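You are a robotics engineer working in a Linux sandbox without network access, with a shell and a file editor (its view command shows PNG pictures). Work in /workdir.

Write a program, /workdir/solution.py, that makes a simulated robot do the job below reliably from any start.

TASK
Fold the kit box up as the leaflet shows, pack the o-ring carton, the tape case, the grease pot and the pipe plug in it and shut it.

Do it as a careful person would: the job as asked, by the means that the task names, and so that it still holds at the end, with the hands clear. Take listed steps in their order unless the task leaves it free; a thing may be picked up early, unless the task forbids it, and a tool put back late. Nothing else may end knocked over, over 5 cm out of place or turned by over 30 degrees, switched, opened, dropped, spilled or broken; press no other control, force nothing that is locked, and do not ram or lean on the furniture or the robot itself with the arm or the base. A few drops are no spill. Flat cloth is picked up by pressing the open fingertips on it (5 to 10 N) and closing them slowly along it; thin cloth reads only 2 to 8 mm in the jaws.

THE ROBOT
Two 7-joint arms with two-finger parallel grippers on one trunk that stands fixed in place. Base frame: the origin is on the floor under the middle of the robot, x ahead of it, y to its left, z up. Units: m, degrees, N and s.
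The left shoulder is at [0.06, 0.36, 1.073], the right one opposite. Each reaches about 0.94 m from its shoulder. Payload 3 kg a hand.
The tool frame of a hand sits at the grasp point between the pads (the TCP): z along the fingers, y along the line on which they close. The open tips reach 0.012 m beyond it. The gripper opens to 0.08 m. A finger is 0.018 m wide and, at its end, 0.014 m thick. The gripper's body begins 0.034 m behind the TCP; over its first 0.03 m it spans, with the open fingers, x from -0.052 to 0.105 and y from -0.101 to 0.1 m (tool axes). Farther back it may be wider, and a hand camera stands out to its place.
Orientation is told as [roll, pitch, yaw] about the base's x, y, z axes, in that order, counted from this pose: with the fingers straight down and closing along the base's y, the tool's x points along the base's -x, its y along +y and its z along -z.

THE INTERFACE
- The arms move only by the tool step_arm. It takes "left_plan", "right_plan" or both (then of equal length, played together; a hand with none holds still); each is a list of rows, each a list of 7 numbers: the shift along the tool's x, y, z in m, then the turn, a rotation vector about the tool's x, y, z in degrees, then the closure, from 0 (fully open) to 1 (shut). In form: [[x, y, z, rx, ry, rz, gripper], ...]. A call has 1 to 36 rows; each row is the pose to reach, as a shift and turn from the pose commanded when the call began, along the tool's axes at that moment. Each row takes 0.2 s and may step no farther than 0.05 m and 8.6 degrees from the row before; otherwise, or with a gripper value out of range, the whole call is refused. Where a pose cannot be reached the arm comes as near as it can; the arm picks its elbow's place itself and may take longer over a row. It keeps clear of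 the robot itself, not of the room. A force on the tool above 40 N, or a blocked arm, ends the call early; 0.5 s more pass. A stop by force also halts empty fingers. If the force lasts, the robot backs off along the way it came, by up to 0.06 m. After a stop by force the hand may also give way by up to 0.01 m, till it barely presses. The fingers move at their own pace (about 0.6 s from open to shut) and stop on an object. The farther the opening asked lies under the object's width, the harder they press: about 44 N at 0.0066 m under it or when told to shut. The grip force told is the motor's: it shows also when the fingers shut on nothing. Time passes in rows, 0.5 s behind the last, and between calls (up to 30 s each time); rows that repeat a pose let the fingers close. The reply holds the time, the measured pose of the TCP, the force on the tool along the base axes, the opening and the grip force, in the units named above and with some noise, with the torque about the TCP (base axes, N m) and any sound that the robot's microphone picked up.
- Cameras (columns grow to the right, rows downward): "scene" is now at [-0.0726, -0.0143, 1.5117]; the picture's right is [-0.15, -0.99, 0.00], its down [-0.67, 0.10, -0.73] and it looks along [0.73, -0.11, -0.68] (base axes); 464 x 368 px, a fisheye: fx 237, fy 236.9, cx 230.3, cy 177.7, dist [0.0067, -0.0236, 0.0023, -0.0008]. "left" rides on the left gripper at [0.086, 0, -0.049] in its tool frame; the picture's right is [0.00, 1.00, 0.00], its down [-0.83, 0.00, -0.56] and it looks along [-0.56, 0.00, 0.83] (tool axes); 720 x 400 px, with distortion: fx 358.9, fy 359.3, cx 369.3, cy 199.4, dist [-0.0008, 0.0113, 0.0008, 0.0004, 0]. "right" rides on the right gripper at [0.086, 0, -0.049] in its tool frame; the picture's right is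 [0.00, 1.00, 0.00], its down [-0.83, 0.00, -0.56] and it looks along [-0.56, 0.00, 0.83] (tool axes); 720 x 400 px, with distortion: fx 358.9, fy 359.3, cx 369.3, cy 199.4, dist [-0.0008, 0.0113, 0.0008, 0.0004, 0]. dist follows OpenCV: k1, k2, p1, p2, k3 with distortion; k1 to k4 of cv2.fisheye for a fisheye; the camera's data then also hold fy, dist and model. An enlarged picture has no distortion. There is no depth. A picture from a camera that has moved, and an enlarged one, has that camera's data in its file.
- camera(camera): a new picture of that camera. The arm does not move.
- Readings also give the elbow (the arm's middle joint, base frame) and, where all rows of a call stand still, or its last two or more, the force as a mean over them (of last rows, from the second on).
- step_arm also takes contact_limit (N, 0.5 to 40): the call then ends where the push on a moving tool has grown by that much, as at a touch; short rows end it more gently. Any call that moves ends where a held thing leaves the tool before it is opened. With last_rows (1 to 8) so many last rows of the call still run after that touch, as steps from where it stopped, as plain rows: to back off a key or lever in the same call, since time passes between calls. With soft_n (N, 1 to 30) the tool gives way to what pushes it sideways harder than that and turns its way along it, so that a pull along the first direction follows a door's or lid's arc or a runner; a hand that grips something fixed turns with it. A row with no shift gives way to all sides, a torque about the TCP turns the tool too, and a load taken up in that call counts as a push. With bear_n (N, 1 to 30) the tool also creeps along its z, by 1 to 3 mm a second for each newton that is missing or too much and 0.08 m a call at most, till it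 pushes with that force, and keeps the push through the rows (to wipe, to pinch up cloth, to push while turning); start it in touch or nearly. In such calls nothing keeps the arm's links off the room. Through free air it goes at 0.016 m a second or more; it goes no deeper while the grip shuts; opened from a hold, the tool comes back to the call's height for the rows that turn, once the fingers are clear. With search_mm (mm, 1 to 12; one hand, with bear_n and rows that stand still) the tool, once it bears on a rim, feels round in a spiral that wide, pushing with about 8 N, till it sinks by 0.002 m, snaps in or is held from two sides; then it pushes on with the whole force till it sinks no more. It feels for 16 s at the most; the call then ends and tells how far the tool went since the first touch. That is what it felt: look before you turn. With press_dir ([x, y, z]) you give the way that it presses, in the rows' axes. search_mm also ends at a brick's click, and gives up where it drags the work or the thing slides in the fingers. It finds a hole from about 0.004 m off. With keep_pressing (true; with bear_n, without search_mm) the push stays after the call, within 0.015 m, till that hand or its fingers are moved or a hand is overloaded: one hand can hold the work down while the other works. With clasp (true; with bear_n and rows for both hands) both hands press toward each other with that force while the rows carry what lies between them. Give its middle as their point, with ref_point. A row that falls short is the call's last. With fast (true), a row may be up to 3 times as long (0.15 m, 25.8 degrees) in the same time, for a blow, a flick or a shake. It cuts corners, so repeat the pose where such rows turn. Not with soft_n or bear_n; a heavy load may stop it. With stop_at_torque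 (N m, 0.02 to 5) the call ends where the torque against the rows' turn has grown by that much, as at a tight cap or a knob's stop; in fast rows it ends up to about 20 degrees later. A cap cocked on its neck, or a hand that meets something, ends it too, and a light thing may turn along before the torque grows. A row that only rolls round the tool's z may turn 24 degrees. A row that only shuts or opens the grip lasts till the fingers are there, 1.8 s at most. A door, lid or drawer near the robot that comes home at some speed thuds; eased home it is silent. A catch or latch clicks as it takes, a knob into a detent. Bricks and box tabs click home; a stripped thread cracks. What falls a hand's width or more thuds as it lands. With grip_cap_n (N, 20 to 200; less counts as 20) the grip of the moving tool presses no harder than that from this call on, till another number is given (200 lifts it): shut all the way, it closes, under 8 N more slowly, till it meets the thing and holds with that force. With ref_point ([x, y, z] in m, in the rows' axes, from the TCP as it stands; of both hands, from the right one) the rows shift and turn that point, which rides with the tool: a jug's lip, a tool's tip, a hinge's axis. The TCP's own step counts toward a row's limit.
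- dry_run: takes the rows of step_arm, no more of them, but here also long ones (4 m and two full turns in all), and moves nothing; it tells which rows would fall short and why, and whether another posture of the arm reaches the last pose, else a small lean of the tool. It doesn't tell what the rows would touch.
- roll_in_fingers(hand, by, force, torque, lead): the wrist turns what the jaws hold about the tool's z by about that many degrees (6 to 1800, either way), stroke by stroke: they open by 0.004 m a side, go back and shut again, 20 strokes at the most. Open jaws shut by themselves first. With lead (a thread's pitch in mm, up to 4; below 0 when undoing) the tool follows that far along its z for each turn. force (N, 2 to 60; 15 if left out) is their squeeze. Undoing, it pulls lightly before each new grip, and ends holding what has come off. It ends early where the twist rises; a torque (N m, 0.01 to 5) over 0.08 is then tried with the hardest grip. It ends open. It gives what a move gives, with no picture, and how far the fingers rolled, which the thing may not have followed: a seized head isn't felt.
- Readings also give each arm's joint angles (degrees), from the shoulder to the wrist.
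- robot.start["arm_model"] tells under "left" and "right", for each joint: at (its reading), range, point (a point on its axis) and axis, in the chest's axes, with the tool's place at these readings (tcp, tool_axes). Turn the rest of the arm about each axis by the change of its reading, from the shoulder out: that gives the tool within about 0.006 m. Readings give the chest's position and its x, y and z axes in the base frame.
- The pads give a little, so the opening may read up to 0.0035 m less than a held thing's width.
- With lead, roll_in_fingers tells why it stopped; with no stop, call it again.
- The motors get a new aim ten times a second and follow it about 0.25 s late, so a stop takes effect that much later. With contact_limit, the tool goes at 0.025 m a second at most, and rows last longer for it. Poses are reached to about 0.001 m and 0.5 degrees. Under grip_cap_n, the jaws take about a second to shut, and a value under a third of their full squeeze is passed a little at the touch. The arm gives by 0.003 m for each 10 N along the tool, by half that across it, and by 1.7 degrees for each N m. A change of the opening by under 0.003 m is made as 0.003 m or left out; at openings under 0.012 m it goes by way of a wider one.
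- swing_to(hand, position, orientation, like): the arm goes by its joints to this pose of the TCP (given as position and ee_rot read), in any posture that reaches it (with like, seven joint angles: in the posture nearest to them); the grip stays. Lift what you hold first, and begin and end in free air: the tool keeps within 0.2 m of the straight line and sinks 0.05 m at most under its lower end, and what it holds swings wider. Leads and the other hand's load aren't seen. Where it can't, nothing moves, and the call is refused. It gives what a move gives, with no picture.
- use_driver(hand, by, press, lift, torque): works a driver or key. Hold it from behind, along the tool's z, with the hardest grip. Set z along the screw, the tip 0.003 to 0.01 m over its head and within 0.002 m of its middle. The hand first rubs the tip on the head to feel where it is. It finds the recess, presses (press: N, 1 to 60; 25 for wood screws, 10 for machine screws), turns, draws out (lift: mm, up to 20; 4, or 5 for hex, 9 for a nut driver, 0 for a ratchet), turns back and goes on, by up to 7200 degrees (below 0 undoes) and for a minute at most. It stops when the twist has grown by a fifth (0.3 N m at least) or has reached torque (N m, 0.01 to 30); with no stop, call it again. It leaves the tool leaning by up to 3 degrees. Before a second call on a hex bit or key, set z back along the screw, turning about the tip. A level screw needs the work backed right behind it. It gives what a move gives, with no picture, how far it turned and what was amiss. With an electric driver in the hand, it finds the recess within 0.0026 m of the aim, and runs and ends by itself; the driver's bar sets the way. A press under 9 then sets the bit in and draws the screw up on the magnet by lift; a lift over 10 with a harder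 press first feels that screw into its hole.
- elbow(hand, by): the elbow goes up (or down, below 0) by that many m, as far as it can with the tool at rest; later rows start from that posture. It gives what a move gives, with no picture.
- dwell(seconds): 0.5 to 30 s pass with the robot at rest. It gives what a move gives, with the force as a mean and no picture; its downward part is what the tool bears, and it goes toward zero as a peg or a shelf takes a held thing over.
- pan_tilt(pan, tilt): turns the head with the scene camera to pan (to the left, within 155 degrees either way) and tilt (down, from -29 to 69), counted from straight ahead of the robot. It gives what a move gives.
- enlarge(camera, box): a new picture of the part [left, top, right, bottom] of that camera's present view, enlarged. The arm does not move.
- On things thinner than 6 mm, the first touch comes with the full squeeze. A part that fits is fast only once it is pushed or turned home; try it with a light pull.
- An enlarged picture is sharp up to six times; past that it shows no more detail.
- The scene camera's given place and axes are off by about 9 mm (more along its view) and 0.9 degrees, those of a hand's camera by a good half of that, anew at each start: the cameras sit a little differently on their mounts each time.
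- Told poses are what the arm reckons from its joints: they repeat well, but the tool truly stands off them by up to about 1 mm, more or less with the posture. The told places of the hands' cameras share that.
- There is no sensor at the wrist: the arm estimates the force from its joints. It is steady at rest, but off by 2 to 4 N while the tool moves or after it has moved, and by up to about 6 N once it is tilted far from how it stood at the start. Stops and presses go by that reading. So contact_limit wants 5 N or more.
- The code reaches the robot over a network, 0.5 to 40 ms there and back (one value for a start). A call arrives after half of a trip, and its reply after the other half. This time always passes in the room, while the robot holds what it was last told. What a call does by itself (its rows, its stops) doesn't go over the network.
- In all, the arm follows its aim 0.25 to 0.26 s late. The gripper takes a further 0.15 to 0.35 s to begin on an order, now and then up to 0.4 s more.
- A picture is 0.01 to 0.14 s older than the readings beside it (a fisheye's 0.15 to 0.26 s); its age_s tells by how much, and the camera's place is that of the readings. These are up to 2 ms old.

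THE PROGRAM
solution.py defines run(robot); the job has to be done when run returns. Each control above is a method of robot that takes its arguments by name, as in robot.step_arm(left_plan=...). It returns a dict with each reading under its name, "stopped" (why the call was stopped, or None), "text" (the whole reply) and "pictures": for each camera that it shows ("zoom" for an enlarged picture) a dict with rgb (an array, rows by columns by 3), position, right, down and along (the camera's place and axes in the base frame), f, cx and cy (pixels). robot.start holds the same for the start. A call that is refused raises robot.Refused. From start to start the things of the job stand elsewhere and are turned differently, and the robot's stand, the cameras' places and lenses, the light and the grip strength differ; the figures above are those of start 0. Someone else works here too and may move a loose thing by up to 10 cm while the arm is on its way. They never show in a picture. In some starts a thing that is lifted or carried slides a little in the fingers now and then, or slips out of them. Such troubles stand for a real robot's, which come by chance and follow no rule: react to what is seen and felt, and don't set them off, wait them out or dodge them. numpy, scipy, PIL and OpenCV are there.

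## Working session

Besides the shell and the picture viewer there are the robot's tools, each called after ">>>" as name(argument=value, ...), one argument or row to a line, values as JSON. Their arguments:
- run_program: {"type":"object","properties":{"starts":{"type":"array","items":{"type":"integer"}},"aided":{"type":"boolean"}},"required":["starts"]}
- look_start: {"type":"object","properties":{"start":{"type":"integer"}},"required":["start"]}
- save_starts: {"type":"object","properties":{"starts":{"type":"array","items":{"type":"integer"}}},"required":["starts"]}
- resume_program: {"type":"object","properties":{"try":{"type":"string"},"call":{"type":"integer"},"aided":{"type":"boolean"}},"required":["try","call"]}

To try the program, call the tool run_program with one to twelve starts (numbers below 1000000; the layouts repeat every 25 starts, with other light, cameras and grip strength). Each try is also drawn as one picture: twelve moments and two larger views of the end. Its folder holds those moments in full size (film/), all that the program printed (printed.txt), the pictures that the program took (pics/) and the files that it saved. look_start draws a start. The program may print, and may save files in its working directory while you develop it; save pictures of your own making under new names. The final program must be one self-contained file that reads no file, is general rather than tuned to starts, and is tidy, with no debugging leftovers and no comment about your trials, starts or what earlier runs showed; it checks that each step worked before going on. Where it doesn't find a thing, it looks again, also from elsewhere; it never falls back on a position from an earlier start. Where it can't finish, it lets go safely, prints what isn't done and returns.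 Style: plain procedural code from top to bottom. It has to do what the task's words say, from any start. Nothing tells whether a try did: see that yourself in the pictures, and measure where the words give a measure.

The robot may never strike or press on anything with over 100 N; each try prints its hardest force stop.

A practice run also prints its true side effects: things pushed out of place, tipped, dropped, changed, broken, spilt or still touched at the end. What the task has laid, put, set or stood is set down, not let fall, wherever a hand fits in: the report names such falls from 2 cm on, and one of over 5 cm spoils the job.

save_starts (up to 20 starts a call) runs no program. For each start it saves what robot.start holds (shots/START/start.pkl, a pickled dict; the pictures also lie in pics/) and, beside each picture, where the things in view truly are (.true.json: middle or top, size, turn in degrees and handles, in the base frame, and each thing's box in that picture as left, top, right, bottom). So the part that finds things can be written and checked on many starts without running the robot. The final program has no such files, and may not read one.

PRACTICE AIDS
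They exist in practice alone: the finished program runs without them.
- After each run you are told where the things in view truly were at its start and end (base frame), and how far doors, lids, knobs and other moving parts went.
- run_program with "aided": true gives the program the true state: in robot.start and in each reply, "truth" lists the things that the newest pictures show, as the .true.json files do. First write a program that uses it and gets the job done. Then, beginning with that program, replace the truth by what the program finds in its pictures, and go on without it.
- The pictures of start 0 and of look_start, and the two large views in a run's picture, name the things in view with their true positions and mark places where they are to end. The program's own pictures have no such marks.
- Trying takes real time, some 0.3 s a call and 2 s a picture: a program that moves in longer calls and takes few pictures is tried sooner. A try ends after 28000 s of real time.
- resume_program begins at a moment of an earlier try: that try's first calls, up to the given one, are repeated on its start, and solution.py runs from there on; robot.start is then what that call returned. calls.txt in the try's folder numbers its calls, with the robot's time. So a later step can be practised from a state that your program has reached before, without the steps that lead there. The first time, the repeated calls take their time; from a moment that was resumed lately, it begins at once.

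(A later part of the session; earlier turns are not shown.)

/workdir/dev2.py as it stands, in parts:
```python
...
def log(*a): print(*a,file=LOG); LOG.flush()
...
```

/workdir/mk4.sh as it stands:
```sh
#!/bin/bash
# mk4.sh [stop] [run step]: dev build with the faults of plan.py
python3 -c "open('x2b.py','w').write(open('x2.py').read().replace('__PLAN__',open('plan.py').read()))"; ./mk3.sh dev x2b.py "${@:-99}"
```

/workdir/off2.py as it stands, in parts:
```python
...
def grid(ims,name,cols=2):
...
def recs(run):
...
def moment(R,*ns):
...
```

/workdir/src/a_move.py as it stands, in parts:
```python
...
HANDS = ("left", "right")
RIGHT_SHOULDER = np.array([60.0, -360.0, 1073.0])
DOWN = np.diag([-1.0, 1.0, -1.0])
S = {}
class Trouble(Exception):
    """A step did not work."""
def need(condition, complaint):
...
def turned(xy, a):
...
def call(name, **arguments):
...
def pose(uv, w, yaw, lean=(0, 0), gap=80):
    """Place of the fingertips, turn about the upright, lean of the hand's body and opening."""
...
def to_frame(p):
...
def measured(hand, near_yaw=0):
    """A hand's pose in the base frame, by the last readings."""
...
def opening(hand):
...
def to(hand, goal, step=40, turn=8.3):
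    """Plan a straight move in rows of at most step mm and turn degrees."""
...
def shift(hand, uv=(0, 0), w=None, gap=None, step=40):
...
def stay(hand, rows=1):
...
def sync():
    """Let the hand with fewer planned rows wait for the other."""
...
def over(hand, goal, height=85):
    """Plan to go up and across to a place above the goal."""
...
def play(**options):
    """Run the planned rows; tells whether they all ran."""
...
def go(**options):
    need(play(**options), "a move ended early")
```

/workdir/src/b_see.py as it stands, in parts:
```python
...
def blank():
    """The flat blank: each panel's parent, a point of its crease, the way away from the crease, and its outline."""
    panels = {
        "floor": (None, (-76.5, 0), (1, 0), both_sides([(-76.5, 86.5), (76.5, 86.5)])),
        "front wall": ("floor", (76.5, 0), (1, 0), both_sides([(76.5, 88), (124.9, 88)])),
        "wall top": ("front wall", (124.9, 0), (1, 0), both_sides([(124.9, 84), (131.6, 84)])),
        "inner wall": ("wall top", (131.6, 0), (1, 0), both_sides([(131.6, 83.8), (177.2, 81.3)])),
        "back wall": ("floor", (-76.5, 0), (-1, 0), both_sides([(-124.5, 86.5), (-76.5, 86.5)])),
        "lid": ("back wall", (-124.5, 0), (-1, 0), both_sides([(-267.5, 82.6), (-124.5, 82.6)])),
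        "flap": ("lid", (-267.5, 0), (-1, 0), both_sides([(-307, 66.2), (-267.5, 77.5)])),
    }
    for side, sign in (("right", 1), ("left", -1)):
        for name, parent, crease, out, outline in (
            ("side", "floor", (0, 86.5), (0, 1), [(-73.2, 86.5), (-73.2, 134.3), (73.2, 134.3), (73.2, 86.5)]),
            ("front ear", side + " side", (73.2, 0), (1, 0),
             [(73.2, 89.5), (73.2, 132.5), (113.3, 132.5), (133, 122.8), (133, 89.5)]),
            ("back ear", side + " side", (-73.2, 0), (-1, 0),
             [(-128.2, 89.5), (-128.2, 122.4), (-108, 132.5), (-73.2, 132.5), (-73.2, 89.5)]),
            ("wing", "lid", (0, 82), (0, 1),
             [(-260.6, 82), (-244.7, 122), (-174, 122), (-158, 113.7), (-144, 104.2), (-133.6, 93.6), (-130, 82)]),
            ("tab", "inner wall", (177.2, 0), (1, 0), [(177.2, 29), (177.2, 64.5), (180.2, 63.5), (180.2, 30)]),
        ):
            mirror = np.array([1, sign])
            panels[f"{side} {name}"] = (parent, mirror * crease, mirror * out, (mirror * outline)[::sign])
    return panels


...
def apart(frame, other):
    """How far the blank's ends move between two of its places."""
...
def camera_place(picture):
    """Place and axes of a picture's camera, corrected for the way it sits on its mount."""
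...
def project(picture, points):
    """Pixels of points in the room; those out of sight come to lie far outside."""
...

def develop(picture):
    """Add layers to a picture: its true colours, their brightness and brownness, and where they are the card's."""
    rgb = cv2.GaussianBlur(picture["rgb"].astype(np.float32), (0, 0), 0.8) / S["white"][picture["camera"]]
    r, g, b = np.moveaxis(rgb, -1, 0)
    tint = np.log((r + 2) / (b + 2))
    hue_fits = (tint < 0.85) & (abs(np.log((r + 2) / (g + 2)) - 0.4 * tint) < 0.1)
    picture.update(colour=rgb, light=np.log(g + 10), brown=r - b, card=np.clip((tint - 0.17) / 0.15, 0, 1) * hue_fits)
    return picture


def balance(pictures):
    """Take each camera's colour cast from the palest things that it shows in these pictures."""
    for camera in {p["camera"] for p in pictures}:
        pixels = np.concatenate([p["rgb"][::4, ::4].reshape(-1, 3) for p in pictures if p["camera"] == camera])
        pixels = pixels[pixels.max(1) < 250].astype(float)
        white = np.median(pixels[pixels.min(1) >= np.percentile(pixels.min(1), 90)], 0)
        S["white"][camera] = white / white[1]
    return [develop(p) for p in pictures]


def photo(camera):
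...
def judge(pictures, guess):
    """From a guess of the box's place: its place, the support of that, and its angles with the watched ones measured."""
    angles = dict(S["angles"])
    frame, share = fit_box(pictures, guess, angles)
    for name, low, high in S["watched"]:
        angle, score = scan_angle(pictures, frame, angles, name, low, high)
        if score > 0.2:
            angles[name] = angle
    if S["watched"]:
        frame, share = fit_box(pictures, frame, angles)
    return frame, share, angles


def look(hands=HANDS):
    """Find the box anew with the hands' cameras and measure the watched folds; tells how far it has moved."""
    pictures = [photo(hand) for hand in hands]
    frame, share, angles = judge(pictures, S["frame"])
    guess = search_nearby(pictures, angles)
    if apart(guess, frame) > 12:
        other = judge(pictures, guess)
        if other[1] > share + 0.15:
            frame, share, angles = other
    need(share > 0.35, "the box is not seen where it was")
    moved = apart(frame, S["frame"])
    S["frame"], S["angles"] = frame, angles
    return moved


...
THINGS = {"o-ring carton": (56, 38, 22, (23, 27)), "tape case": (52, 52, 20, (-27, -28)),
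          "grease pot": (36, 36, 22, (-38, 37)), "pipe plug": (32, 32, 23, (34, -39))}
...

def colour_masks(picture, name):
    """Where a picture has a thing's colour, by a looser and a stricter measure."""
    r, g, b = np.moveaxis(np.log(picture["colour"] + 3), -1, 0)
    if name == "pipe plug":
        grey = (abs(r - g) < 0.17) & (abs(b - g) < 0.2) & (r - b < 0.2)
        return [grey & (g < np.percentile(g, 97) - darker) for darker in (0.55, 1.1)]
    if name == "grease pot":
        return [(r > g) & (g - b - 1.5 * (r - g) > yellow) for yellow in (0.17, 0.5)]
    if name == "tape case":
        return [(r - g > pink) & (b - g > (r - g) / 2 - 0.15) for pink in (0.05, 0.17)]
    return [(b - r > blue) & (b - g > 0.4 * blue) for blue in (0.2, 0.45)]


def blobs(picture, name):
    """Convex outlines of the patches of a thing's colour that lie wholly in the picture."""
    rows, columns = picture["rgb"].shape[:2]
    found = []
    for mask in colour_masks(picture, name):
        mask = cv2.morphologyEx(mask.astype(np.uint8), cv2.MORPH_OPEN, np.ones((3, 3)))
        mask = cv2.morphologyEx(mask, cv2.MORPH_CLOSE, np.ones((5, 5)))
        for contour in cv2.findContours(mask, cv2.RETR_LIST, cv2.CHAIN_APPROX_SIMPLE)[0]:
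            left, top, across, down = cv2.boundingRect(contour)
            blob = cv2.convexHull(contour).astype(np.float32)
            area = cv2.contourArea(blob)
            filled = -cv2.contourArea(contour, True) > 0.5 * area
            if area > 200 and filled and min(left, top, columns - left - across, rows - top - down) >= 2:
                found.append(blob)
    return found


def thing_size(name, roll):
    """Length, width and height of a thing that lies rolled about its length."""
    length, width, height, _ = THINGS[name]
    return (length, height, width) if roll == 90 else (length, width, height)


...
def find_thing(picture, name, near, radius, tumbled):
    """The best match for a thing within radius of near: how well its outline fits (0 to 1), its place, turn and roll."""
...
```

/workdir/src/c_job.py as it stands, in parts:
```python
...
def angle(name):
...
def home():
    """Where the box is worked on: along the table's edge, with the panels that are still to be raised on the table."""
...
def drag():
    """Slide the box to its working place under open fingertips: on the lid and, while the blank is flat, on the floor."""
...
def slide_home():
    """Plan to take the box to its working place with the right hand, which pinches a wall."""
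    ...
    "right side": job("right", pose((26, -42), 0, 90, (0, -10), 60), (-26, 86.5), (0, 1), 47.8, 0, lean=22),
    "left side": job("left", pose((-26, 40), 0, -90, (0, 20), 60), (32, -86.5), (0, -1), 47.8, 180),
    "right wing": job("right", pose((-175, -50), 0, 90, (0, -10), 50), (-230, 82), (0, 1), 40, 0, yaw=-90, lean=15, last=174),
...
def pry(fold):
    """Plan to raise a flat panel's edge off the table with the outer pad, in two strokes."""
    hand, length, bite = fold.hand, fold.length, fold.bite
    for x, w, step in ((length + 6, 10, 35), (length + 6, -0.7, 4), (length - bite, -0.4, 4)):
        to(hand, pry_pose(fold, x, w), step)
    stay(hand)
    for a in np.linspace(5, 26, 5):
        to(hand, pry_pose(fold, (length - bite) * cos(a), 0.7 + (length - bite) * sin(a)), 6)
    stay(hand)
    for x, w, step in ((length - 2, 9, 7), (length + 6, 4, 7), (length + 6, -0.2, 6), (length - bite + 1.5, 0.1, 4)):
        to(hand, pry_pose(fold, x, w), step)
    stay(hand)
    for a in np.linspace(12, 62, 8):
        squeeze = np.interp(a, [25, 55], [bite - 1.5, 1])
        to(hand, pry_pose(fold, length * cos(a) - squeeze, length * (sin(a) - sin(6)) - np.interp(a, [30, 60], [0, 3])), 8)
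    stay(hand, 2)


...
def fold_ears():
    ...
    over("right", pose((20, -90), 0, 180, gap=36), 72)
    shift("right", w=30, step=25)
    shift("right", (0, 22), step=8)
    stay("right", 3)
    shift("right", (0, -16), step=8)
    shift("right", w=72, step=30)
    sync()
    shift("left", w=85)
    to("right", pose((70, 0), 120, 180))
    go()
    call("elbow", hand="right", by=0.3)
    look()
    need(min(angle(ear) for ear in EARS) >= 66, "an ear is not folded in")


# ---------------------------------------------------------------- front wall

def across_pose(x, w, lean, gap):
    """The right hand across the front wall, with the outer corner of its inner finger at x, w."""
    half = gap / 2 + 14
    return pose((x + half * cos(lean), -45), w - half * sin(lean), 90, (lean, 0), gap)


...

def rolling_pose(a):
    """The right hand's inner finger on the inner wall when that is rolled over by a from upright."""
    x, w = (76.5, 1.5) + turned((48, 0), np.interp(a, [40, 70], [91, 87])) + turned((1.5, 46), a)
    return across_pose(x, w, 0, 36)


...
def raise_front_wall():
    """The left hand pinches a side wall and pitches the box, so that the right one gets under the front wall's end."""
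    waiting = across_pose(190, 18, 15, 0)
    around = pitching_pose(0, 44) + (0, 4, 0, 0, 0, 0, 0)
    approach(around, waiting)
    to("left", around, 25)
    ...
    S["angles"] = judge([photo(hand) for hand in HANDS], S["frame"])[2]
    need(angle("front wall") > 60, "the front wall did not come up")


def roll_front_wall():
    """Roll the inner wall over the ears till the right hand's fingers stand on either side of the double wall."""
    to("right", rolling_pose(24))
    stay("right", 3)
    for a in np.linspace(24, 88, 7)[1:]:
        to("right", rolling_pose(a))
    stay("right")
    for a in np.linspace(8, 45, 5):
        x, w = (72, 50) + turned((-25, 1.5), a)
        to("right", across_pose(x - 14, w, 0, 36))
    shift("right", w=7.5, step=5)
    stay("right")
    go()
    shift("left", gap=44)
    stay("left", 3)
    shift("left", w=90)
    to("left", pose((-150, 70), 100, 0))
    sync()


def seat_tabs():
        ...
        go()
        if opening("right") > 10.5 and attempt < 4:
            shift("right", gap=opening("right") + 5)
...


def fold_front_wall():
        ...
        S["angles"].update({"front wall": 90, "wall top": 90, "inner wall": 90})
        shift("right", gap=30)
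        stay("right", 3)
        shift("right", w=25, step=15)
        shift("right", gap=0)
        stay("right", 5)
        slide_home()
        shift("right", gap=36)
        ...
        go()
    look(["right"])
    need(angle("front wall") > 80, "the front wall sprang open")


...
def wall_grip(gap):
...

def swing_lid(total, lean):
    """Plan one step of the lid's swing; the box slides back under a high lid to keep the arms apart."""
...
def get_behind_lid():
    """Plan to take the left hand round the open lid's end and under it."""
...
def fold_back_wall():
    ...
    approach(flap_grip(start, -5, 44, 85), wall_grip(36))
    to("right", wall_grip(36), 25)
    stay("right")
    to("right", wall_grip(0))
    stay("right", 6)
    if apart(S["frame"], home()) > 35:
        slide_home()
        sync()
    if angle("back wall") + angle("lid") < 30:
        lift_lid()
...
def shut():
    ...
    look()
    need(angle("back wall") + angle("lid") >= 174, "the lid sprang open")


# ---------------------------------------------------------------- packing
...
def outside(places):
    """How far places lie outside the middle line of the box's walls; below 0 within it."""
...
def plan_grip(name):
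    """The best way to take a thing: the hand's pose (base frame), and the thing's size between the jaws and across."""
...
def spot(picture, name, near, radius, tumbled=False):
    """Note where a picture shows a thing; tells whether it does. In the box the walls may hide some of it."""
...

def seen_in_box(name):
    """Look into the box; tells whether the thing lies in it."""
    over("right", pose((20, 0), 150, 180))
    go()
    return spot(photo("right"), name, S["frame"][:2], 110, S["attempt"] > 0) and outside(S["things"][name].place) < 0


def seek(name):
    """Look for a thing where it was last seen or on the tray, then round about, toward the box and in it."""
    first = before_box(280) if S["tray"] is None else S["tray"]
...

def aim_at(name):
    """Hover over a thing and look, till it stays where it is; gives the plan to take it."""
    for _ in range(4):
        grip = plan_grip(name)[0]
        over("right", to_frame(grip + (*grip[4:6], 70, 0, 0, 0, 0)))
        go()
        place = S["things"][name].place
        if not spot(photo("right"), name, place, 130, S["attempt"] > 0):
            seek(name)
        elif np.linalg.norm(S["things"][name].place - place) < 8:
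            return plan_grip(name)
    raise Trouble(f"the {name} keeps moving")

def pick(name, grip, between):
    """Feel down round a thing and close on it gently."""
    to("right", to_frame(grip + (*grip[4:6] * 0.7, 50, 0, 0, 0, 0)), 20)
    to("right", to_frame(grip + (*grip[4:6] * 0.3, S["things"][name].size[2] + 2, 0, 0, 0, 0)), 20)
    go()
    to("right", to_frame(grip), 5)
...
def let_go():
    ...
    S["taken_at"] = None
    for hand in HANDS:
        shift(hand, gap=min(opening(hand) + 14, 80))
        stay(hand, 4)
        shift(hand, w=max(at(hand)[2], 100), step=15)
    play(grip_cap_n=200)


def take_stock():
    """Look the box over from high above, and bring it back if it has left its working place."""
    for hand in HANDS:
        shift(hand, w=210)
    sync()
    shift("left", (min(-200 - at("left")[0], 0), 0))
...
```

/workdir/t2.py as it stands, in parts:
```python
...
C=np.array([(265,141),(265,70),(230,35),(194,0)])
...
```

```bash
cd /workdir && python3 - <<'E'
import re
p='src/b_see.py'; s=open(p).read()
old=s[s.index('def develop(picture):'):s.index('def balance(')]
new='''def develop(picture):
    """Add layers to a picture: its true colours, their brightness and brownness, where they are the card's, and where
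    they are lost in glare."""
    white = S["white"][picture["camera"]]
    rgb = cv2.GaussianBlur(picture["rgb"].astype(np.float32), (0, 0), 0.8)
    glare = (rgb.max(-1) > 245) & (rgb.min(-1) > 205)
    rgb = np.minimum(rgb / white, 250 / white.max())
    r, g, b = np.moveaxis(rgb, -1, 0)
    tint = np.log((r + 2) / (b + 2))
    hue_fits = (tint < 0.85) & (abs(np.log((r + 2) / (g + 2)) - 0.4 * tint) < 0.1)
    card = np.clip((tint - 0.17) / 0.15, 0, 1) * hue_fits
    picture.update(colour=rgb, light=np.log(g + 10), brown=r - b, card=card, glare=glare)
    return picture


'''
s=s.replace(old,new)
old=s[s.index('def colour_masks('):s.index('def blobs(')]
new='''def colour_masks(picture, name):
    """Where a picture has a thing's colour, by looser and stricter measures."""
    r, g, b = np.moveaxis(np.log(picture["colour"] + 3), -1, 0)
    if name == "pipe plug":
        grey = (abs(r - g) < 0.17) & (abs(b - g) < 0.2) & (r - b < 0.2)
        return [grey & (g < np.percentile(g, 97) - darker) for darker in (0.25, 0.55, 1.1)]
    if name == "grease pot":
        return [(r > g - 0.08) & (g - b - 1.5 * abs(r - g) > yellow) for yellow in (0.17, 0.5)]
    if name == "tape case":
        pinks = [(r - g > pink) & (b - g > (r - g) / 2 - 0.15) for pink in (0.05, 0.17)]
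        return pinks + [pinks[0] | picture["glare"]]
    return [(b - r > blue) & (b - g > 0.4 * blue) for blue in (0.2, 0.45)]


'''
s=s.replace(old,new); open(p,'w').write(s)
E
cat > t7.py <<'E'
# thing detection over recorded pictures of the right camera
from off2 import *
import multiprocessing as mp
def one(run):
    try: R=recs(run)
    except Exception: return []
    out=[]
    for n,d in R.items():
        p=d['picture']
        if p['camera']!='right' or d['state']['corner'] is None: continue
        P,=moment(R,n)
        for name in THINGS:
            t=d['truth'].get(name)
            if t is None: continue
            c=np.array(t['centre'])*1000; px=project(P,c)
            dist=np.linalg.norm(camera_place(P)[0]-c)
            if not(50<px[0]<670 and 45<px[1]<330) or dist>400 or t['tilt']>10: continue
            if S['angles'].get('back wall',0)<20 and 'short' not in sys.argv or S['angles'].get('lid',0)>60: continue
            fit,place,turn,roll=find_thing(P,name,c[:2],220,False)
            out.append((run,n,name,fit,99 if place is None else np.linalg.norm(place-c[:2]),outside(c[:2])<0,np.linalg.norm(camera_place(P)[0][:2]-c[:2])))
    return out
runs=[r.split('/')[1] for a in sys.argv[1:] for r in sorted(glob.glob('runs/'+a+'*'))]
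with mp.Pool(4) as pool: O=sum(pool.map(one,runs),[])
for name in THINGS:
    for inb in (False,True):
        o=[x for x in O if x[2]==name and x[5]==inb and (not inb or x[6]<150)]
        if not o: continue
        f=np.array([x[3] for x in o]); e=np.array([x[4] for x in o])
        print(name,'in' if inb else 'out',len(o),'fit pct',np.round(np.percentile(f,[0,5,25,50]),2).tolist(),'err',np.percentile(e[f>.68],[50,95,100]),'worst',*[f"{x[0][1:].replace('_start','_')}@{x[1]}:{x[3]:.2f}/{x[4]:.0f}" for x in sorted(o,key=lambda x:x[3])[:5]])
E
nproc; time python3 t7.py 056 057 059
```

```text
2
o-ring carton out 48 fit pct [0.0, 0.96, 0.97, 0.98] err [1.  2.1 2.7] worst 59_101@130:0.00/99 59_107@117:0.00/99 59_112@141:0.96/1 56_11@108:0.96/1 56_17@100:0.96/1
o-ring carton in 199 fit pct [0.0, 0.6, 0.81, 0.95] err [1.  8.1 9.8] worst 57_35@102:0.00/99 59_114@270:0.00/99 59_114@216:0.44/20 59_114@243:0.48/18 59_114@277:0.48/20
tape case out 79 fit pct [0.27, 0.9, 0.93, 0.96] err [1.  2.4 3.5] worst 59_107@148:0.27/74 59_109@209:0.85/3 59_102@126:0.89/1 59_102@149:0.90/0 59_102@244:0.90/0
tape case in 81 fit pct [0.87, 0.89, 0.9, 0.9] err [2.  3.2 3.9] worst 59_103@139:0.87/3 59_103@152:0.87/3 57_29@131:0.88/3 59_103@204:0.88/2 56_22@115:0.89/3
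grease pot out 119 fit pct [0.0, 0.47, 0.96, 0.97] err [0.9 2.3 7.9] worst 56_22@107:0.00/99 59_102@145:0.00/99 59_102@203:0.00/99 59_102@226:0.00/99 59_101@168:0.35/76
grease pot in 33 fit pct [0.29, 0.56, 0.9, 0.91] err [ 0.9  9.7 17. ] worst 57_29@126:0.29/113 57_43@130:0.30/109 59_106@157:0.73/17 59_106@155:0.81/17 59_108@177:0.89/1
pipe plug out 126 fit pct [0.0, 0.17, 0.93, 0.95] err [  0.9   2.6 166.1] worst 57_43@113:0.00/99 59_108@125:0.00/99 57_33@112:0.04/220 56_0@111:0.11/140 56_11@130:0.13/185
pipe plug in 74 fit pct [0.4, 0.4, 0.56, 0.67] err [ 2.1 18.2 21.3] worst 59_103@221:0.40/47 59_103@202:0.40/47 59_103@198:0.40/46 59_103@179:0.40/46 59_103@194:0.40/46
real	0m36.766s
user	1m4.073s
sys	0m7.397s
```

```bash
cd /workdir && cat >> t7.py <<'E'
print('false:',*[f"{x[0][1:].replace('_start','_')}@{x[1]} {x[2][:4]}:{x[3]:.2f}/{x[4]:.0f}" for x in O if x[3]>.68 and x[4]>10][:20])
print('missed:',*[f"{x[0][1:].replace('_start','_')}@{x[1]} {x[2][:4]}:{x[3]:.2f}/{x[4]:.0f}" for x in O if x[3]<.75 and not x[5]][:40])
E
python3 t7.py 056 057 059 | tail -2
```

```text
false: 57_35@109 pipe:0.74/148 57_38@180 o-ri:0.69/10 57_38@203 o-ri:0.70/10 59_101@137 pipe:0.74/166 59_103@167 pipe:0.68/21 59_103@171 o-ri:0.69/12 59_103@175 o-ri:0.68/12 59_103@179 o-ri:0.68/12 59_103@179 tape:0.68/10 59_103@183 o-ri:0.69/12 59_103@183 tape:0.69/10 59_103@190 pipe:0.68/21 59_103@194 o-ri:0.68/12 59_103@202 o-ri:0.69/12 59_103@206 o-ri:0.68/11 59_103@217 o-ri:0.69/12 59_103@221 o-ri:0.68/12 59_103@225 o-ri:0.68/12 59_103@229 o-ri:0.68/12 59_106@153 grea:0.87/17
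missed: 56_0@111 pipe:0.11/140 56_11@130 pipe:0.13/185 56_22@107 grea:0.00/99 57_33@112 pipe:0.04/220 57_35@109 pipe:0.74/148 57_43@113 pipe:0.00/99 57_48@101 pipe:0.16/106 57_48@135 pipe:0.17/58 59_101@130 o-ri:0.00/99 59_101@137 pipe:0.74/166 59_101@168 grea:0.35/76 59_101@181 pipe:0.38/92 59_102@145 grea:0.00/99 59_102@153 grea:0.49/8 59_102@168 pipe:0.39/9 59_102@170 pipe:0.23/10 59_102@174 pipe:0.38/9 59_102@176 pipe:0.25/10 59_102@188 grea:0.54/7 59_102@203 grea:0.00/99 59_102@211 grea:0.59/6 59_102@226 grea:0.00/99 59_102@232 pipe:0.55/6 59_102@234 pipe:0.37/10 59_102@236 pipe:0.23/10 59_102@238 pipe:0.25/10 59_102@248 grea:0.60/6 59_106@127 pipe:0.16/159 59_107@117 o-ri:0.00/99 59_107@148 tape:0.27/74 59_107@166 grea:0.45/70 59_107@199 grea:0.48/63 59_107@222 pipe:0.23/31 59_108@125 pipe:0.00/99
```

```bash
cd /workdir && cat > t8.py <<'E'
from off2 import *
ims=[]; C={}
for a in sys.argv[1:]:
    run,n,k=a.split(','); n=int(n); run='0'+run.replace('_','_start'); name=[x for x in THINGS if x.startswith(k)][0]
    R=C.setdefault(run,None) or recs(run); C[run]=R; P,=moment(R,n); im=P['rgb'].copy()
    for m,c in zip(colour_masks(P,name),((255,0,0),(0,255,255),(255,0,255))):
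        cv2.drawContours(im,cv2.findContours(cv2.morphologyEx(m.astype(np.uint8),cv2.MORPH_OPEN,np.ones((3,3))),cv2.RETR_LIST,cv2.CHAIN_APPROX_NONE)[0],-1,c,1)
    t=R[n]['truth'].get(name)
    if t:
        c=np.array(t['centre'])*1000; f=find_thing(P,name,c[:2],220,False); print(a,f)
        cv2.circle(im,tuple(np.int32(project(P,c))),3,(0,0,255),-1)
        if f[1] is not None: cv2.drawMarker(im,tuple(np.int32(project(P,np.r_[f[1],776]))),(255,128,0),cv2.MARKER_CROSS,20,2)
    ims.append(im[::-1,::-1,::-1])
grid(ims,'v/t.png',2)
E
python3 t8.py 57_35,109,pi 59_102,168,pi 59_102,170,pi 59_102,153,gr 59_106,127,pi 57_48,101,pi
```

```text
57_35,109,pi (0.7389749145637292, array([ 801.8, -189.6]), 0, 0)
59_102,168,pi (0.3912078872795149, array([ 882.4, -349.5]), 0, 0)
59_102,170,pi (0.23139813729610897, array([ 882.7, -348. ]), 0, 0)
59_102,153,gr (0.4890765906517884, array([ 812.4, -287.2]), 0, 0)
59_106,127,pi (0.1595407397093862, array([ 909.6, -252.5]), 0, 0)
57_48,101,pi (0.16343648288604526, array([ 898.2, -291. ]), 0, 0)
```

View /workdir/v/t.png

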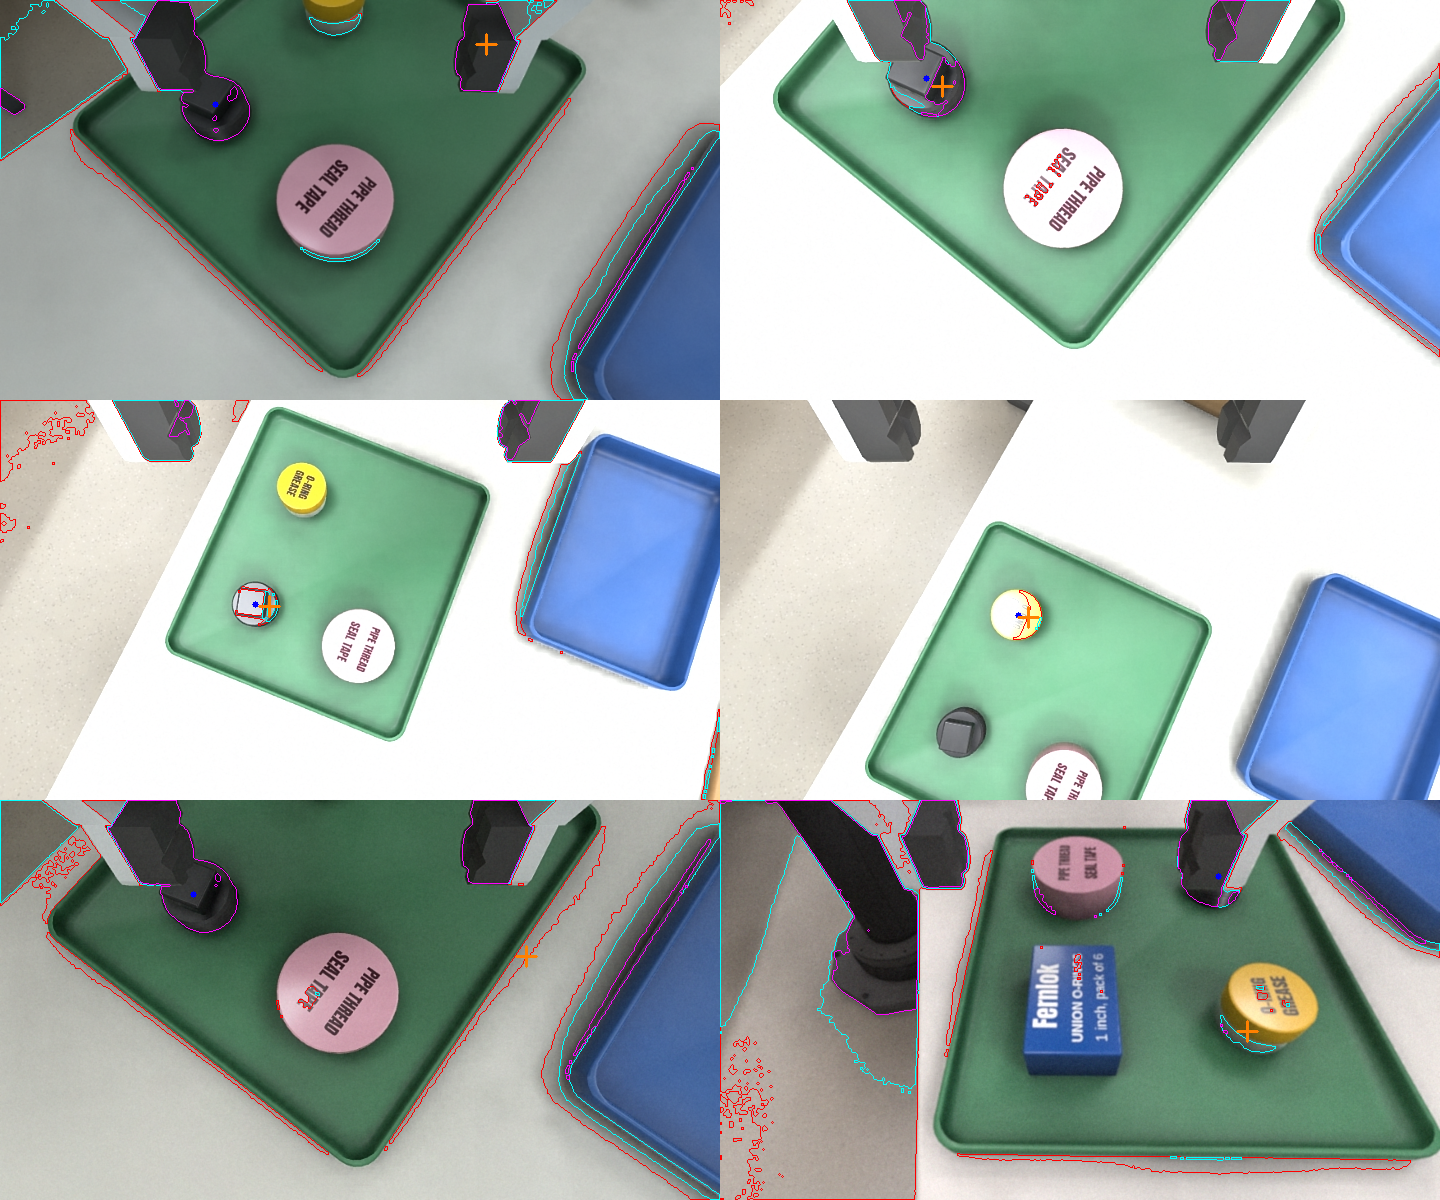

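```bash
cd /workdir && python3 - <<'E'
p='src/b_see.py'; s=open(p).read()
old=s[s.index('def colour_masks('):s.index('def thing_size(')]
new='''def colour_masks(picture, name):
    """Where a picture has a thing's colour, by a looser and a stricter measure, and with glare counted in."""
    r, g, b = np.moveaxis(np.log(picture["colour"] + 3), -1, 0)
    if name == "pipe plug":
        grey = (abs(r - g) < 0.17) & (abs(b - g) < 0.2) & (r - b < 0.2)
        return [grey & (g < np.percentile(g, 97) - darker) for darker in (0.55, 1.1)] + [grey]
    if name == "grease pot":
        masks = [(r > g - 0.08) & (g - b - 1.5 * abs(r - g) > yellow) for yellow in (0.17, 0.5)]
    elif name == "tape case":
        masks = [(r - g > pink) & (b - g > (r - g) / 2 - 0.15) for pink in (0.05, 0.17)]
    else:
        masks = [(b - r > blue) & (b - g > 0.4 * blue) for blue in (0.2, 0.45)]
    return masks + [masks[0] | picture["glare"]]


def blobs(picture, name):
    """Convex outlines of the patches of a thing's colour that lie wholly in the picture, and not down by the fingers."""
    rows, columns = picture["rgb"].shape[:2]
    found = []
    for mask in colour_masks(picture, name):
        mask = cv2.morphologyEx(mask.astype(np.uint8), cv2.MORPH_OPEN, np.ones((3, 3)))
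        mask = cv2.morphologyEx(mask, cv2.MORPH_CLOSE, np.ones((5, 5)))
        for contour in cv2.findContours(mask, cv2.RETR_LIST, cv2.CHAIN_APPROX_SIMPLE)[0]:
            left, top, across, down = cv2.boundingRect(contour)
            blob = cv2.convexHull(contour).astype(np.float32)
            area = cv2.contourArea(blob)
            filled = -cv2.contourArea(contour, True) > 0.5 * area
            in_view = min(left, top, columns - left - across, rows - top - down) >= 2 and top + down / 2 < 0.82 * rows
            if area > 200 and filled and in_view:
                found.append(blob)
    return found


'''
s=s.replace(old,new); open(p,'w').write(s)
E
python3 t7.py 056 057 059 | cut -c1-900; grep -B1 -h "as much as was asked" runs/05[67]*/log.txt runs/059_start10[4679]/log.txt runs/059_start112/log.txt | sed -E 's/ q\[[^]]*\]//g' | cut -c1-90 | grep -v "^--" | paste - - | cut -c1-140
```

```text
o-ring carton out 48 fit pct [0.0, 0.96, 0.97, 0.98] err [1.  2.1 2.7] worst 59_101@130:0.00/99 59_107@117:0.00/99 59_112@141:0.96/1 56_11@108:0.96/1 56_17@100:0.96/1
o-ring carton in 199 fit pct [0.0, 0.6, 0.81, 0.95] err [1.  8.1 9.8] worst 57_35@102:0.00/99 59_114@270:0.00/99 59_114@216:0.44/20 59_114@243:0.48/18 59_114@277:0.48/20
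tape case out 79 fit pct [0.27, 0.9, 0.93, 0.96] err [1.  2.4 3.5] worst 59_107@148:0.27/74 59_109@209:0.85/3 59_102@126:0.89/1 59_102@149:0.90/0 59_102@244:0.90/0
tape case in 81 fit pct [0.87, 0.89, 0.9, 0.9] err [2.  3.2 3.9] worst 59_103@139:0.87/3 59_103@152:0.87/3 57_29@131:0.88/3 59_103@204:0.88/2 56_22@115:0.89/3
grease pot out 119 fit pct [0.0, 0.92, 0.96, 0.97] err [0.9 2.3 7.9] worst 56_22@107:0.00/99 59_101@168:0.00/99 59_109@209:0.00/99 59_107@166:0.45/70 59_107@199:0.48/63
grease pot in 33 fit pct [0.29, 0.56, 0.9, 0.91] err [ 0.9  9.7 17. ] worst 57_29@126:0.29/113 57_43@130:0.30/109 59_106@157:0.73/17 59_106@155:0.81/17 59_108@177:0.89/1
pipe plug out 126 fit pct [0.0, 0.16, 0.94, 0.96] err [1.  2.2 3. ] worst 56_0@111:0.00/99 57_43@113:0.00/99 59_108@125:0.00/99 57_33@112:0.04/220 57_35@109:0.07/211
pipe plug in 74 fit pct [0.4, 0.4, 0.56, 0.67] err [ 2.1 32.1 69.5] worst 59_103@221:0.40/47 59_103@202:0.40/47 59_103@198:0.40/46 59_103@179:0.40/46 59_103@194:0.40/46
false: 56_11@150 pipe:0.75/64 57_38@180 o-ri:0.69/10 57_38@203 o-ri:0.70/10 59_103@167 pipe:0.68/21 59_103@171 o-ri:0.69/12 59_103@175 o-ri:0.68/12 59_103@179 o-ri:0.68/12 59_103@183 o-ri:0.69/12 59_103@190 pipe:0.68/21 59_103@194 o-ri:0.68/12 59_103@202 o-ri:0.69/12 59_103@206 o-ri:0.68/11 59_103@217 o-ri:0.69/12 59_103@221 o-ri:0.68/12 59_103@225 o-ri:0.68/12 59_103@229 o-ri:0.68/12 59_106@153 grea:0.87/17 59_106@155 grea:0.81/17 59_106@157 grea:0.73/17 59_107@140 o-ri:0.73/10
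missed: 56_0@111 pipe:0.00/99 56_11@130 pipe:0.08/191 56_22@107 grea:0.00/99 57_33@112 pipe:0.04/220 57_35@109 pipe:0.07/211 57_43@113 pipe:0.00/99 57_48@101 pipe:0.33/129 57_48@135 pipe:0.14/86 59_101@130 o-ri:0.00/99 59_101@137 pipe:0.40/25 59_101@168 grea:0.00/99 59_101@181 pipe:0.38/92 59_102@168 pipe:0.39/9 59_102@174 pipe:0.38/9 59_102@232 pipe:0.55/6 59_102@234 pipe:0.37/10 59_106@127 pipe:0.27/72 59_107@117 o-ri:0.00/99 59_107@148 tape:0.27/74 59_107@166 grea:0.45/70 59_107@199 grea:0.48/63 59_107@222 pipe:0.23/31 59_108@125 pipe:0.00/99 59_109@153 pipe:0.26/69 59_109@209 grea:0.00/99
#106 t=292 R[26.7 27.1 16.3] F[1 -0 1] g36.6 |  box[0.6 -0.4 0.4]	   STOP stopped in row 8 (right hand): the force on the tool changed by as
#116 t=311 R[-18.2 -27.7 23.4] F[1 -1 2] g51.2 |  box[2.7 0.3 -0.6]	   STOP stopped in row 11 (right hand): the force on the tool changed by
#122 t=318 R[-39 37 9.2] F[0 0 2] g35.2 |  box[1.4 -1.3 0.3]	   STOP stopped in row 5 (right hand): the force on the tool changed by as much
#131 t=329 R[-38 38 10.1] F[0 1 2] g35.1 |  box[0.2 0.9 -0.5]	   STOP stopped in row 5 (right hand): the force on the tool changed by as muc
#132 t=336 R[-38 38 13.6] F[-1 -0 -0] g34.7 |  box[1.1 0.0 0.6]	   STOP stopped in row 5 (right hand): the force on the tool changed by as m
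#133 t=333 R[161 32 21.8] F[-1 -0 4] g60.1 |  box[1.0 -0.3 0.0]	   STOP stopped in row 5 (right hand): the force on the tool changed by as m
#150 t=357 R[22.2 27.8 13.4] F[-2 1 2] g36.0 |  box[0.1 0.9 0.0]	   STOP stopped in row 5 (right hand): the force on the tool changed by as 
#163 t=382 R[-21.6 -25.6 23.5] F[-3 -1 5] g50.9 | BW=39 box[-3.9 3.0 -0.0]	   STOP stopped in row 16 (right hand): the force on the tool cha
#150 t=363 R[-27.2 -27.7 14.0] F[-0 -1 1] g51.2 |  box[0.9 0.7 0.5]	   STOP stopped in row 4 (right hand): the force on the tool changed by 
#201 t=448 R[-38 36 14.8] F[-1 -0 1] g34.8 |  box[-0.2 0.4 0.5]	   STOP stopped in row 5 (right hand): the force on the tool changed by as m
#194 t=430 R[-38 37 13.9] F[-0 0 -2] g34.7 |  box[-0.6 -0.3 0.4]	   STOP stopped in row 5 (right hand): the force on the tool changed by as 
#209 t=450 R[34 -39 10.4] F[1 0 -2] g31.4 |  box[-1.2 -0.4 0.5]	   STOP stopped in row 5 (right hand): the force on the tool changed by as m
```

```bash
cd /workdir && python3 - <<'E'
def sub(p,*pairs):
    s=open(p).read()
    for a,b in pairs:
        assert s.count(a)==1,(a,s.count(a)); s=s.replace(a,b)
    open(p,'w').write(s)
sub('src/b_see.py',
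('''        if score > 0.2:
            angles[name] = angle''','''        if score > (0.15 if angles.get("lid", 0) > 80 else 0.2):
            angles[name] = angle'''),
('''def look(hands=HANDS):
    """Find the box anew with the hands' cameras and measure the watched folds; tells how far it has moved."""''',
'''def look(hands=HANDS, otherwise=None):
    """Find the box anew with the hands' cameras and measure the watched folds; tells how far it has moved.
    With otherwise its outline has to match well, or the folds are taken to have sprung back to those angles."""'''),
('''    need(share > 0.35, "the box is not seen where it was")
''','''    if otherwise and share < 0.52:
        S["angles"].update(otherwise)
        raise Trouble("the box does not have the shape it should")
    need(share > 0.35, "the box is not seen where it was")
'''))
sub('src/a_move.py',
('''DOWN = np.diag''','''USUAL_JOINTS = {"left": [13, -12, 21, 145, 6, 46, -14], "right": [7, 22, 23, 104, -10, 56, -104]}
DOWN = np.diag'''),
('''    need(play(**options), "a move ended early")
''','''    need(play(**options), "a move ended early")


def usual_posture(hand):
    """Raise an arm's elbow, and swing the arm back into its usual posture if it has wandered far from that."""
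    reply = call("elbow", hand=hand, by=0.3)
    if max(abs(np.subtract(reply[hand + "_joint angles"], USUAL_JOINTS[hand]))) > 60:
        call("swing_to", hand=hand, position=reply[hand + "_position"], orientation=reply[hand + "_ee_rot"],
             like=USUAL_JOINTS[hand])
        S["aim"][hand] = np.append(measured(hand, S["aim"][hand][3])[:6], S["aim"][hand][6])
'''))
sub('src/c_job.py',
('''(32, -86.5), (0, -1), 47.8, 180),''','''(32, -86.5), (0, -1), 47.8, 180, bite=9),'''),
('''    hand, length, bite = fold.hand, fold.length, fold.bite
''','''    hand, length, bite = fold.hand, fold.length, fold.bite + 0.7 * S["attempt"]
'''),
('''def rolling_pose(a):''','''def rolling_pose(a, gap):'''),
('''    return across_pose(x, w, 0, 36)
''','''    return across_pose(x, w, 0, gap)
'''),
('''    need(angle("front wall") > 60, "the front wall did not come up")
''','''    need(angle("front wall") > 60 and opening("left") > 1.5, "the front wall did not come up")
'''),
('''    """Roll the inner wall over the ears till the right hand's fingers stand on either side of the double wall."""
    to("right", rolling_pose(24))
    stay("right", 3)
    for a in np.linspace(24, 88, 7)[1:]:
        to("right", rolling_pose(a))
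    stay("right")
    for a in np.linspace(8, 45, 5):
        x, w = (72, 50) + turned((-25, 1.5), a)
        to("right", across_pose(x - 14, w, 0, 36))
    shift("right", w=7.5, step=5)
    stay("right")
    go()
''','''    """Roll the inner wall over the ears till the right hand's fingers stand on either side of the double wall.
    A wall that has been rolled before stands less upright, and the fingers open wider for it."""
    gap = 60 if angle("wall top") else 36
    to("right", rolling_pose(24, gap))
    stay("right", 3)
    for a in np.linspace(24, 88, 7)[1:]:
        to("right", rolling_pose(a, gap))
    stay("right")
    for a in np.linspace(8, 45, 5):
        x, w = (72, 50) + turned((-25, 1.5), a)
        to("right", across_pose(x - 14, w, 0, gap))
    for narrower in range(gap - 6, 35, -6):
        to("right", across_pose(x - 14, w, 0, narrower))
    shift("right", w=7.5, step=5)
    stay("right")
    S["angles"].update(HALF_ROLLED)
    go()
'''),
('''def across_pose(x, w, lean, gap):''','''HALF_ROLLED = {"front wall": 50, "wall top": 50, "inner wall": 10}


def across_pose(x, w, lean, gap):'''),
('''        if opening("right") > 10.5 and attempt < 4:''','''        need(opening("right") > 4.5, "the double wall is not in the fingers")
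        if opening("right") > 10.5 and attempt < 4:'''),
('''    look(["right"])
    need(angle("front wall") > 80, "the front wall sprang open")''','''    look(["right"], HALF_ROLLED if S["clicks"] < 2 else None)
    need(angle("front wall") > 80, "the front wall sprang open")'''),
('''def swing_lid(total, lean):''','''def pinch_wall():
    """Plan to take the left side wall in the right hand, and to bring the box back if it has left its working place."""
    to("right", wall_grip(36), 25)
    stay("right")
    to("right", wall_grip(0))
    stay("right", 6)
    if apart(S["frame"], home()) > 35:
        slide_home()
        sync()


def leave_wall():
    shift("right", gap=30)
    stay("right", 3)
    shift("right", (8, 0), 90, step=25)
    to("right", pose((70, 0), 120, 180))


def swing_lid(total, lean):'''),
('''    to("right", wall_grip(36), 25)
    stay("right")
    to("right", wall_grip(0))
    stay("right", 6)
    if apart(S["frame"], home()) > 35:
        slide_home()
        sync()
    if angle("back wall") + angle("lid") < 30:''','''    pinch_wall()
    if angle("back wall") + angle("lid") < 30:'''),
('''    sync()
    shift("right", gap=30)
    stay("right", 3)
    shift("right", (8, 0), 90, step=25)
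    to("right", pose((70, 0), 120, 180))
    S["angles"].update({"back wall": 41''','''    sync()
    leave_wall()
    S["angles"].update({"back wall": 41'''),
('''    to("right", pose((70, 0), 120, 180))
    get_behind_lid()
    go()
    look(["right"])
    S["watched"] = [("back wall", 30, 100), ("lid", 0, 100)]
''','''    to("right", pose((70, 0), 120, 180))
    go()
    need(look(["right"]) < 20, "the box has moved")
    S["watched"] = [("back wall", 30, 100), ("lid", 0, 100)]
    get_behind_lid()
'''),
('''    go()
    look()
    need(angle("back wall") + angle("lid") >= 174''','''    go()
    look(HANDS, {"back wall": 57, "lid": 50, "flap": 65})
    need(angle("back wall") + angle("lid") >= 174'''),
('''    """Hover over a thing and look, till it stays where it is; gives the plan to take it."""
    for _ in range(4):
        grip = plan_grip(name)[0]
        over("right", to_frame(grip + (*grip[4:6], 70, 0, 0, 0, 0)))
        go()
        place = S["things"][name].place
        if not spot(photo("right"), name, place, 130, S["attempt"] > 0):
            seek(name)
        elif np.linalg.norm(S["things"][name].place - place) < 8:
            return plan_grip(name)
''','''    """Hover over a thing and look, till it stays where it is; gives the plan to take it. A thing in the box, or one
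    that does not show from so near, is looked at from higher up."""
    for _ in range(4):
        grip, place = plan_grip(name)[0], S["things"][name].place
        over("right", above(grip, 70))
        go()
        if outside(place) < 0 or not spot(photo("right"), name, place, 130, S["attempt"] > 0):
            seek(name)
        if np.linalg.norm(S["things"][name].place - place) < 8:
            return plan_grip(name)
'''),
('''def aim_at(name):''','''def above(grip, height):
    """The pose this far back from a grip, in the box's frame."""
    return to_frame(grip + (*grip[4:6] * height / 70, height, 0, 0, 0, 0))


def aim_at(name):'''),
('''    to("right", to_frame(grip + (*grip[4:6] * 0.7, 50, 0, 0, 0, 0)), 20)
    to("right", to_frame(grip + (*grip[4:6] * 0.3, S["things"][name].size[2] + 2, 0, 0, 0, 0)), 20)
''','''    over("right", above(grip, 70))
    to("right", above(grip, S["things"][name].size[2] + 2), 20)
'''),
('''    call("elbow", hand="right", by=0.3)
    look()
    if angle("back wall") + angle("lid") < 10 and apart(S["frame"], home()) > 25:
        drag()
''','''    for hand in HANDS:
        usual_posture(hand)
    look()
    if angle("back wall") + angle("lid") < 10 and apart(S["frame"], home()) > 25:
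        drag()
    elif angle("lid") < 30 and apart(S["frame"], home()) > 50:
        over("right", wall_grip(36))
        pinch_wall()
        leave_wall()
        go()
        look()
'''),
('''def seen_in_box(name):
    """Look into the box; tells whether the thing lies in it."""
    over("right", pose((20, 0), 150, 180))
    go()
    return spot(photo("right"), name, S["frame"][:2], 110, S["attempt"] > 0) and outside(S["things"][name].place) < 0
''','''def seen_in_box(name):
    """Look into the box, if need be from several places; tells whether the thing lies in it."""
    for uv in ((20, 0), (-10, -35), (-10, 35)):
        over("right", pose(uv, 150, 180))
        go()
        if spot(photo("right"), name, S["frame"][:2], 110, S["attempt"] > 0):
            return outside(S["things"][name].place) < 0
    return False
'''))
E
grep -n "above" src/*.py | head -20; grep -h -A3 "^== 6" -m1 runs/057_start26/log.txt >/dev/null; for r in 056_start0 057_start26 057_start43 059_start102; do sed -n '/^== 6/,/^== 7/p' runs/$r/log.txt | sed -E 's/ q\[[^]]*\]//g' | grep -oE "R\[7[0-9] [^|]*" | tr '\n' ';'; echo; done
```

```text
src/a_move.py:128:    """Plan to go up and across to a place above the goal."""
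src/a_move.py:131:    above = goal.copy()
src/a_move.py:132:    above[2] = max(height, goal[2])
src/a_move.py:133:    to(hand, above, 45)
src/b_see.py:127:    """One of a picture's layers as seen from above, on a level plane at this height over the table."""
src/c_job.py:682:def above(grip, height):
src/c_job.py:692:        over("right", above(grip, 70))
src/c_job.py:703:    over("right", above(grip, 70))
src/c_job.py:704:    to("right", above(grip, S["things"][name].size[2] + 2), 20)
src/c_job.py:794:    """Look the box over from high above, and bring it back if it has left its working place."""
R[72 -45 9.9] F[1 0 -1] g17.6 ;R[73 -45 10.3] F[1 -0 -0] g9.2 ;R[73 -43 7.0] F[-3 -7 25] g9.4 ;R[73 -43 6.0] F[-2 -7 21] g14.2 ;R[73 -46 86] F[0 0 -2] g35.6 ;
R[70 -44 9.7] F[-4 1 6] g36.3 ;R[73 -45 9.7] F[-0 1 -0] g9.0 ;R[73 -44 5.7] F[-6 -5 28] g9.3 ;R[74 -44 4.7] F[-4 -4 22] g14.1 ;R[73 -46 85] F[0 -0 0] g35.4 ;
R[70 -44 10.1] F[-2 -1 3] g36.4 ;R[72 -45 11.0] F[-1 -1 1] g18.2 ;R[73 -45 10.4] F[-1 -0 -3] g9.4 ;R[73 -43 6.6] F[-3 -7 25] g9.4 ;R[73 -44 4.8] F[-4 -7 19] g14.3 ;R[72 -45 85] F[1 1 -1] g35.6 ;
R[70 -44 9.6] F[-1 1 6] g36.1 ;R[73 -45 9.8] F[-0 -1 1] g9.2 ;R[74 -43 4.9] F[-2 -6 25] g9.5 ;R[73 -44 4.2] F[-2 -5 22] g14.3 ;R[73 -44 85] F[1 0 -1] g35.5 ;
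```

```bash
cd /workdir && sed -i 's/def above(grip, height)/def back_from(grip, height)/; s/above(grip, /back_from(grip, /' src/c_job.py && cat > plan.py <<'E'
{
5:{'pipe plug':(45,-39,70)},
6:{(15,'shut',2):(0,'skip'),(15,'shut',3):(0,'skip')},
4:{(4,'fold_panel',0):(0.3,None)},
16:{(6,'roll_front_wall',0):(0.45,None)},
0:{('push',15):(-50,40,-12)},
23:{'tape case':(55,-28,72)},
14:{'o-ring carton':(58,27,72)},
}
E
python3 fake2.py 2>&1 | tail -5; ./mk4.sh
```

```text
fold_front_wall 107
  CLOSE 2 [-35.  86.  24.   0. -10.   0.   0.] [ 69. -45.  69.  90.   0.   0.  36.]
  CLOSE 2 [-35.  86.  57.   0. -10.   0.  44.] [ 71. -45.   8.  90.   0.   0.  36.]
Stopped, since the double wall is not in the fingers. Not done: roll the front wall over them; fold up the lid's right wing; fold up the lid's left wing; fold up the lid's flap; fold up the back wall; pack the o-ring carton; pack the tape case; pack the grease pot; pack the pipe plug; shut the lid.
sim time 126.10000000000002
```

```bash
cd /workdir && cat fake2.py
```

```text
# offline: row limits, hand clearance, with stubbed perception.  fake2.py [stock]  (stock: take_stock before each step)
import numpy as np, sys, os, glob, json
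from scipy.spatial.transform import Rotation as Rot
sys.path.insert(0,'/workdir'); import clash
G={}
for f in sorted(glob.glob('/workdir/src/*.py')): exec(compile(open(f).read(),f,'exec'),G)
S=G['S']; np.set_printoptions(precision=0,suppress=True)
class R:
    class Refused(Exception): pass
    t=0; gap={'left':80,'right':80}; obj=3
    def __init__(s): s.start=s.rep()
    def rep(s,P=None):
        d={'t':s.t,'stopped':None,'text':'t: click'}
        for h in('left','right'):
            d.update({h+'_position':[.41,.05 if h=='left' else -.37,1.06],h+'_ee_rot':[0,0,0],h+'_grip_width':max(s.gap[h],s.obj)/1000,h+'_contact_force':[0,0,19]})
            if P and h in P: d[h+'_position']=P[h]
        return d
    def step_arm(s,**k):
        P={}
        for h in('left','right'):
            if h+'_plan' in k:
                Q=np.array([[0]*7]+k[h+'_plan']); assert len(Q)<=37
                d=np.linalg.norm(np.diff(Q[:,:3],axis=0),axis=1).max(); r=Rot.from_rotvec(Q[:,3:6],degrees=True); a=np.degrees((r[:-1].inv()*r[1:]).magnitude()).max()
                if d>.0499 or a>8.59: print('BAD ROW',h,d,a,s.t)
                n=len(Q)-1; s.gap[h]=80*(1-Q[-1,6]); o,A=G['tool'](S['aim'][h]); P[h]=o+A@Q[-1,:3]
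        s.t+=n*.2+.5; return s.rep(P)
    def elbow(s,**k): return s.rep()
r=R()
def survey(): S['corner']=np.array([265,141,-45.]); S['frame']=np.array([640,-30,-30.]); G['to']('left',G['pose']((-200,0),100,0)); G['to']('right',G['pose']((40,0),100,180)); G['go']()
TH={'o-ring carton':((871,-244),-32),'tape case':((950,-295),0),'grease pot':((828,-320),0),'pipe plug':((905,-375),0)}
def spot(p,name,near,radius,tumbled=False):
    pl,tu=(S['frame'][:2]+G['turned'](G['THINGS'][name][3],S['frame'][2]),0) if radius==110 else (np.array(TH[name][0],float),TH[name][1])
    S['things'][name]=G['SimpleNamespace'](place=pl,turn=tu,roll=0,size=G['thing_size'](name,0))
    if radius==130: r.obj=G['plan_grip'](name)[1]
    return True
G.update(look=lambda *a:0,photo=lambda h:None,judge=lambda p,f:(f,1,S['angles']),spot=spot)
G['STEPS'][:2]=[('survey',survey)]
play0=G['play']
def play(**k):
    Q=S['queue']; n=max(map(len,Q.values())); worst=(99,)
    for i in range(n):
        p=[(Q[h][min(i,len(Q[h])-1)] if Q[h] else S['aim'][h]) for h in('left','right')]
        c=clash.clearance(*p,G['tool'])
        if c<worst[0]: worst=(c,G['to_frame'](p[0]).round(),G['to_frame'](p[1]).round())
        if G['stretch'](p[1])>706: print('FAR',G['stretch'](p[1]),G['to_frame'](p[1]))
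    if worst[0]<10: print('  CLOSE',round(worst[0]),*worst[1:])
    return play0(**k)
G['play']=play
def persist(step,*a):
    print(step.__name__,*a,round(r.t))
    if len(sys.argv)>1 and S['corner'] is not None: G['take_stock']()
    S['attempt']=0; step(*a)
G['persist']=persist
G['run'](r); print('sim time',r.t)
```

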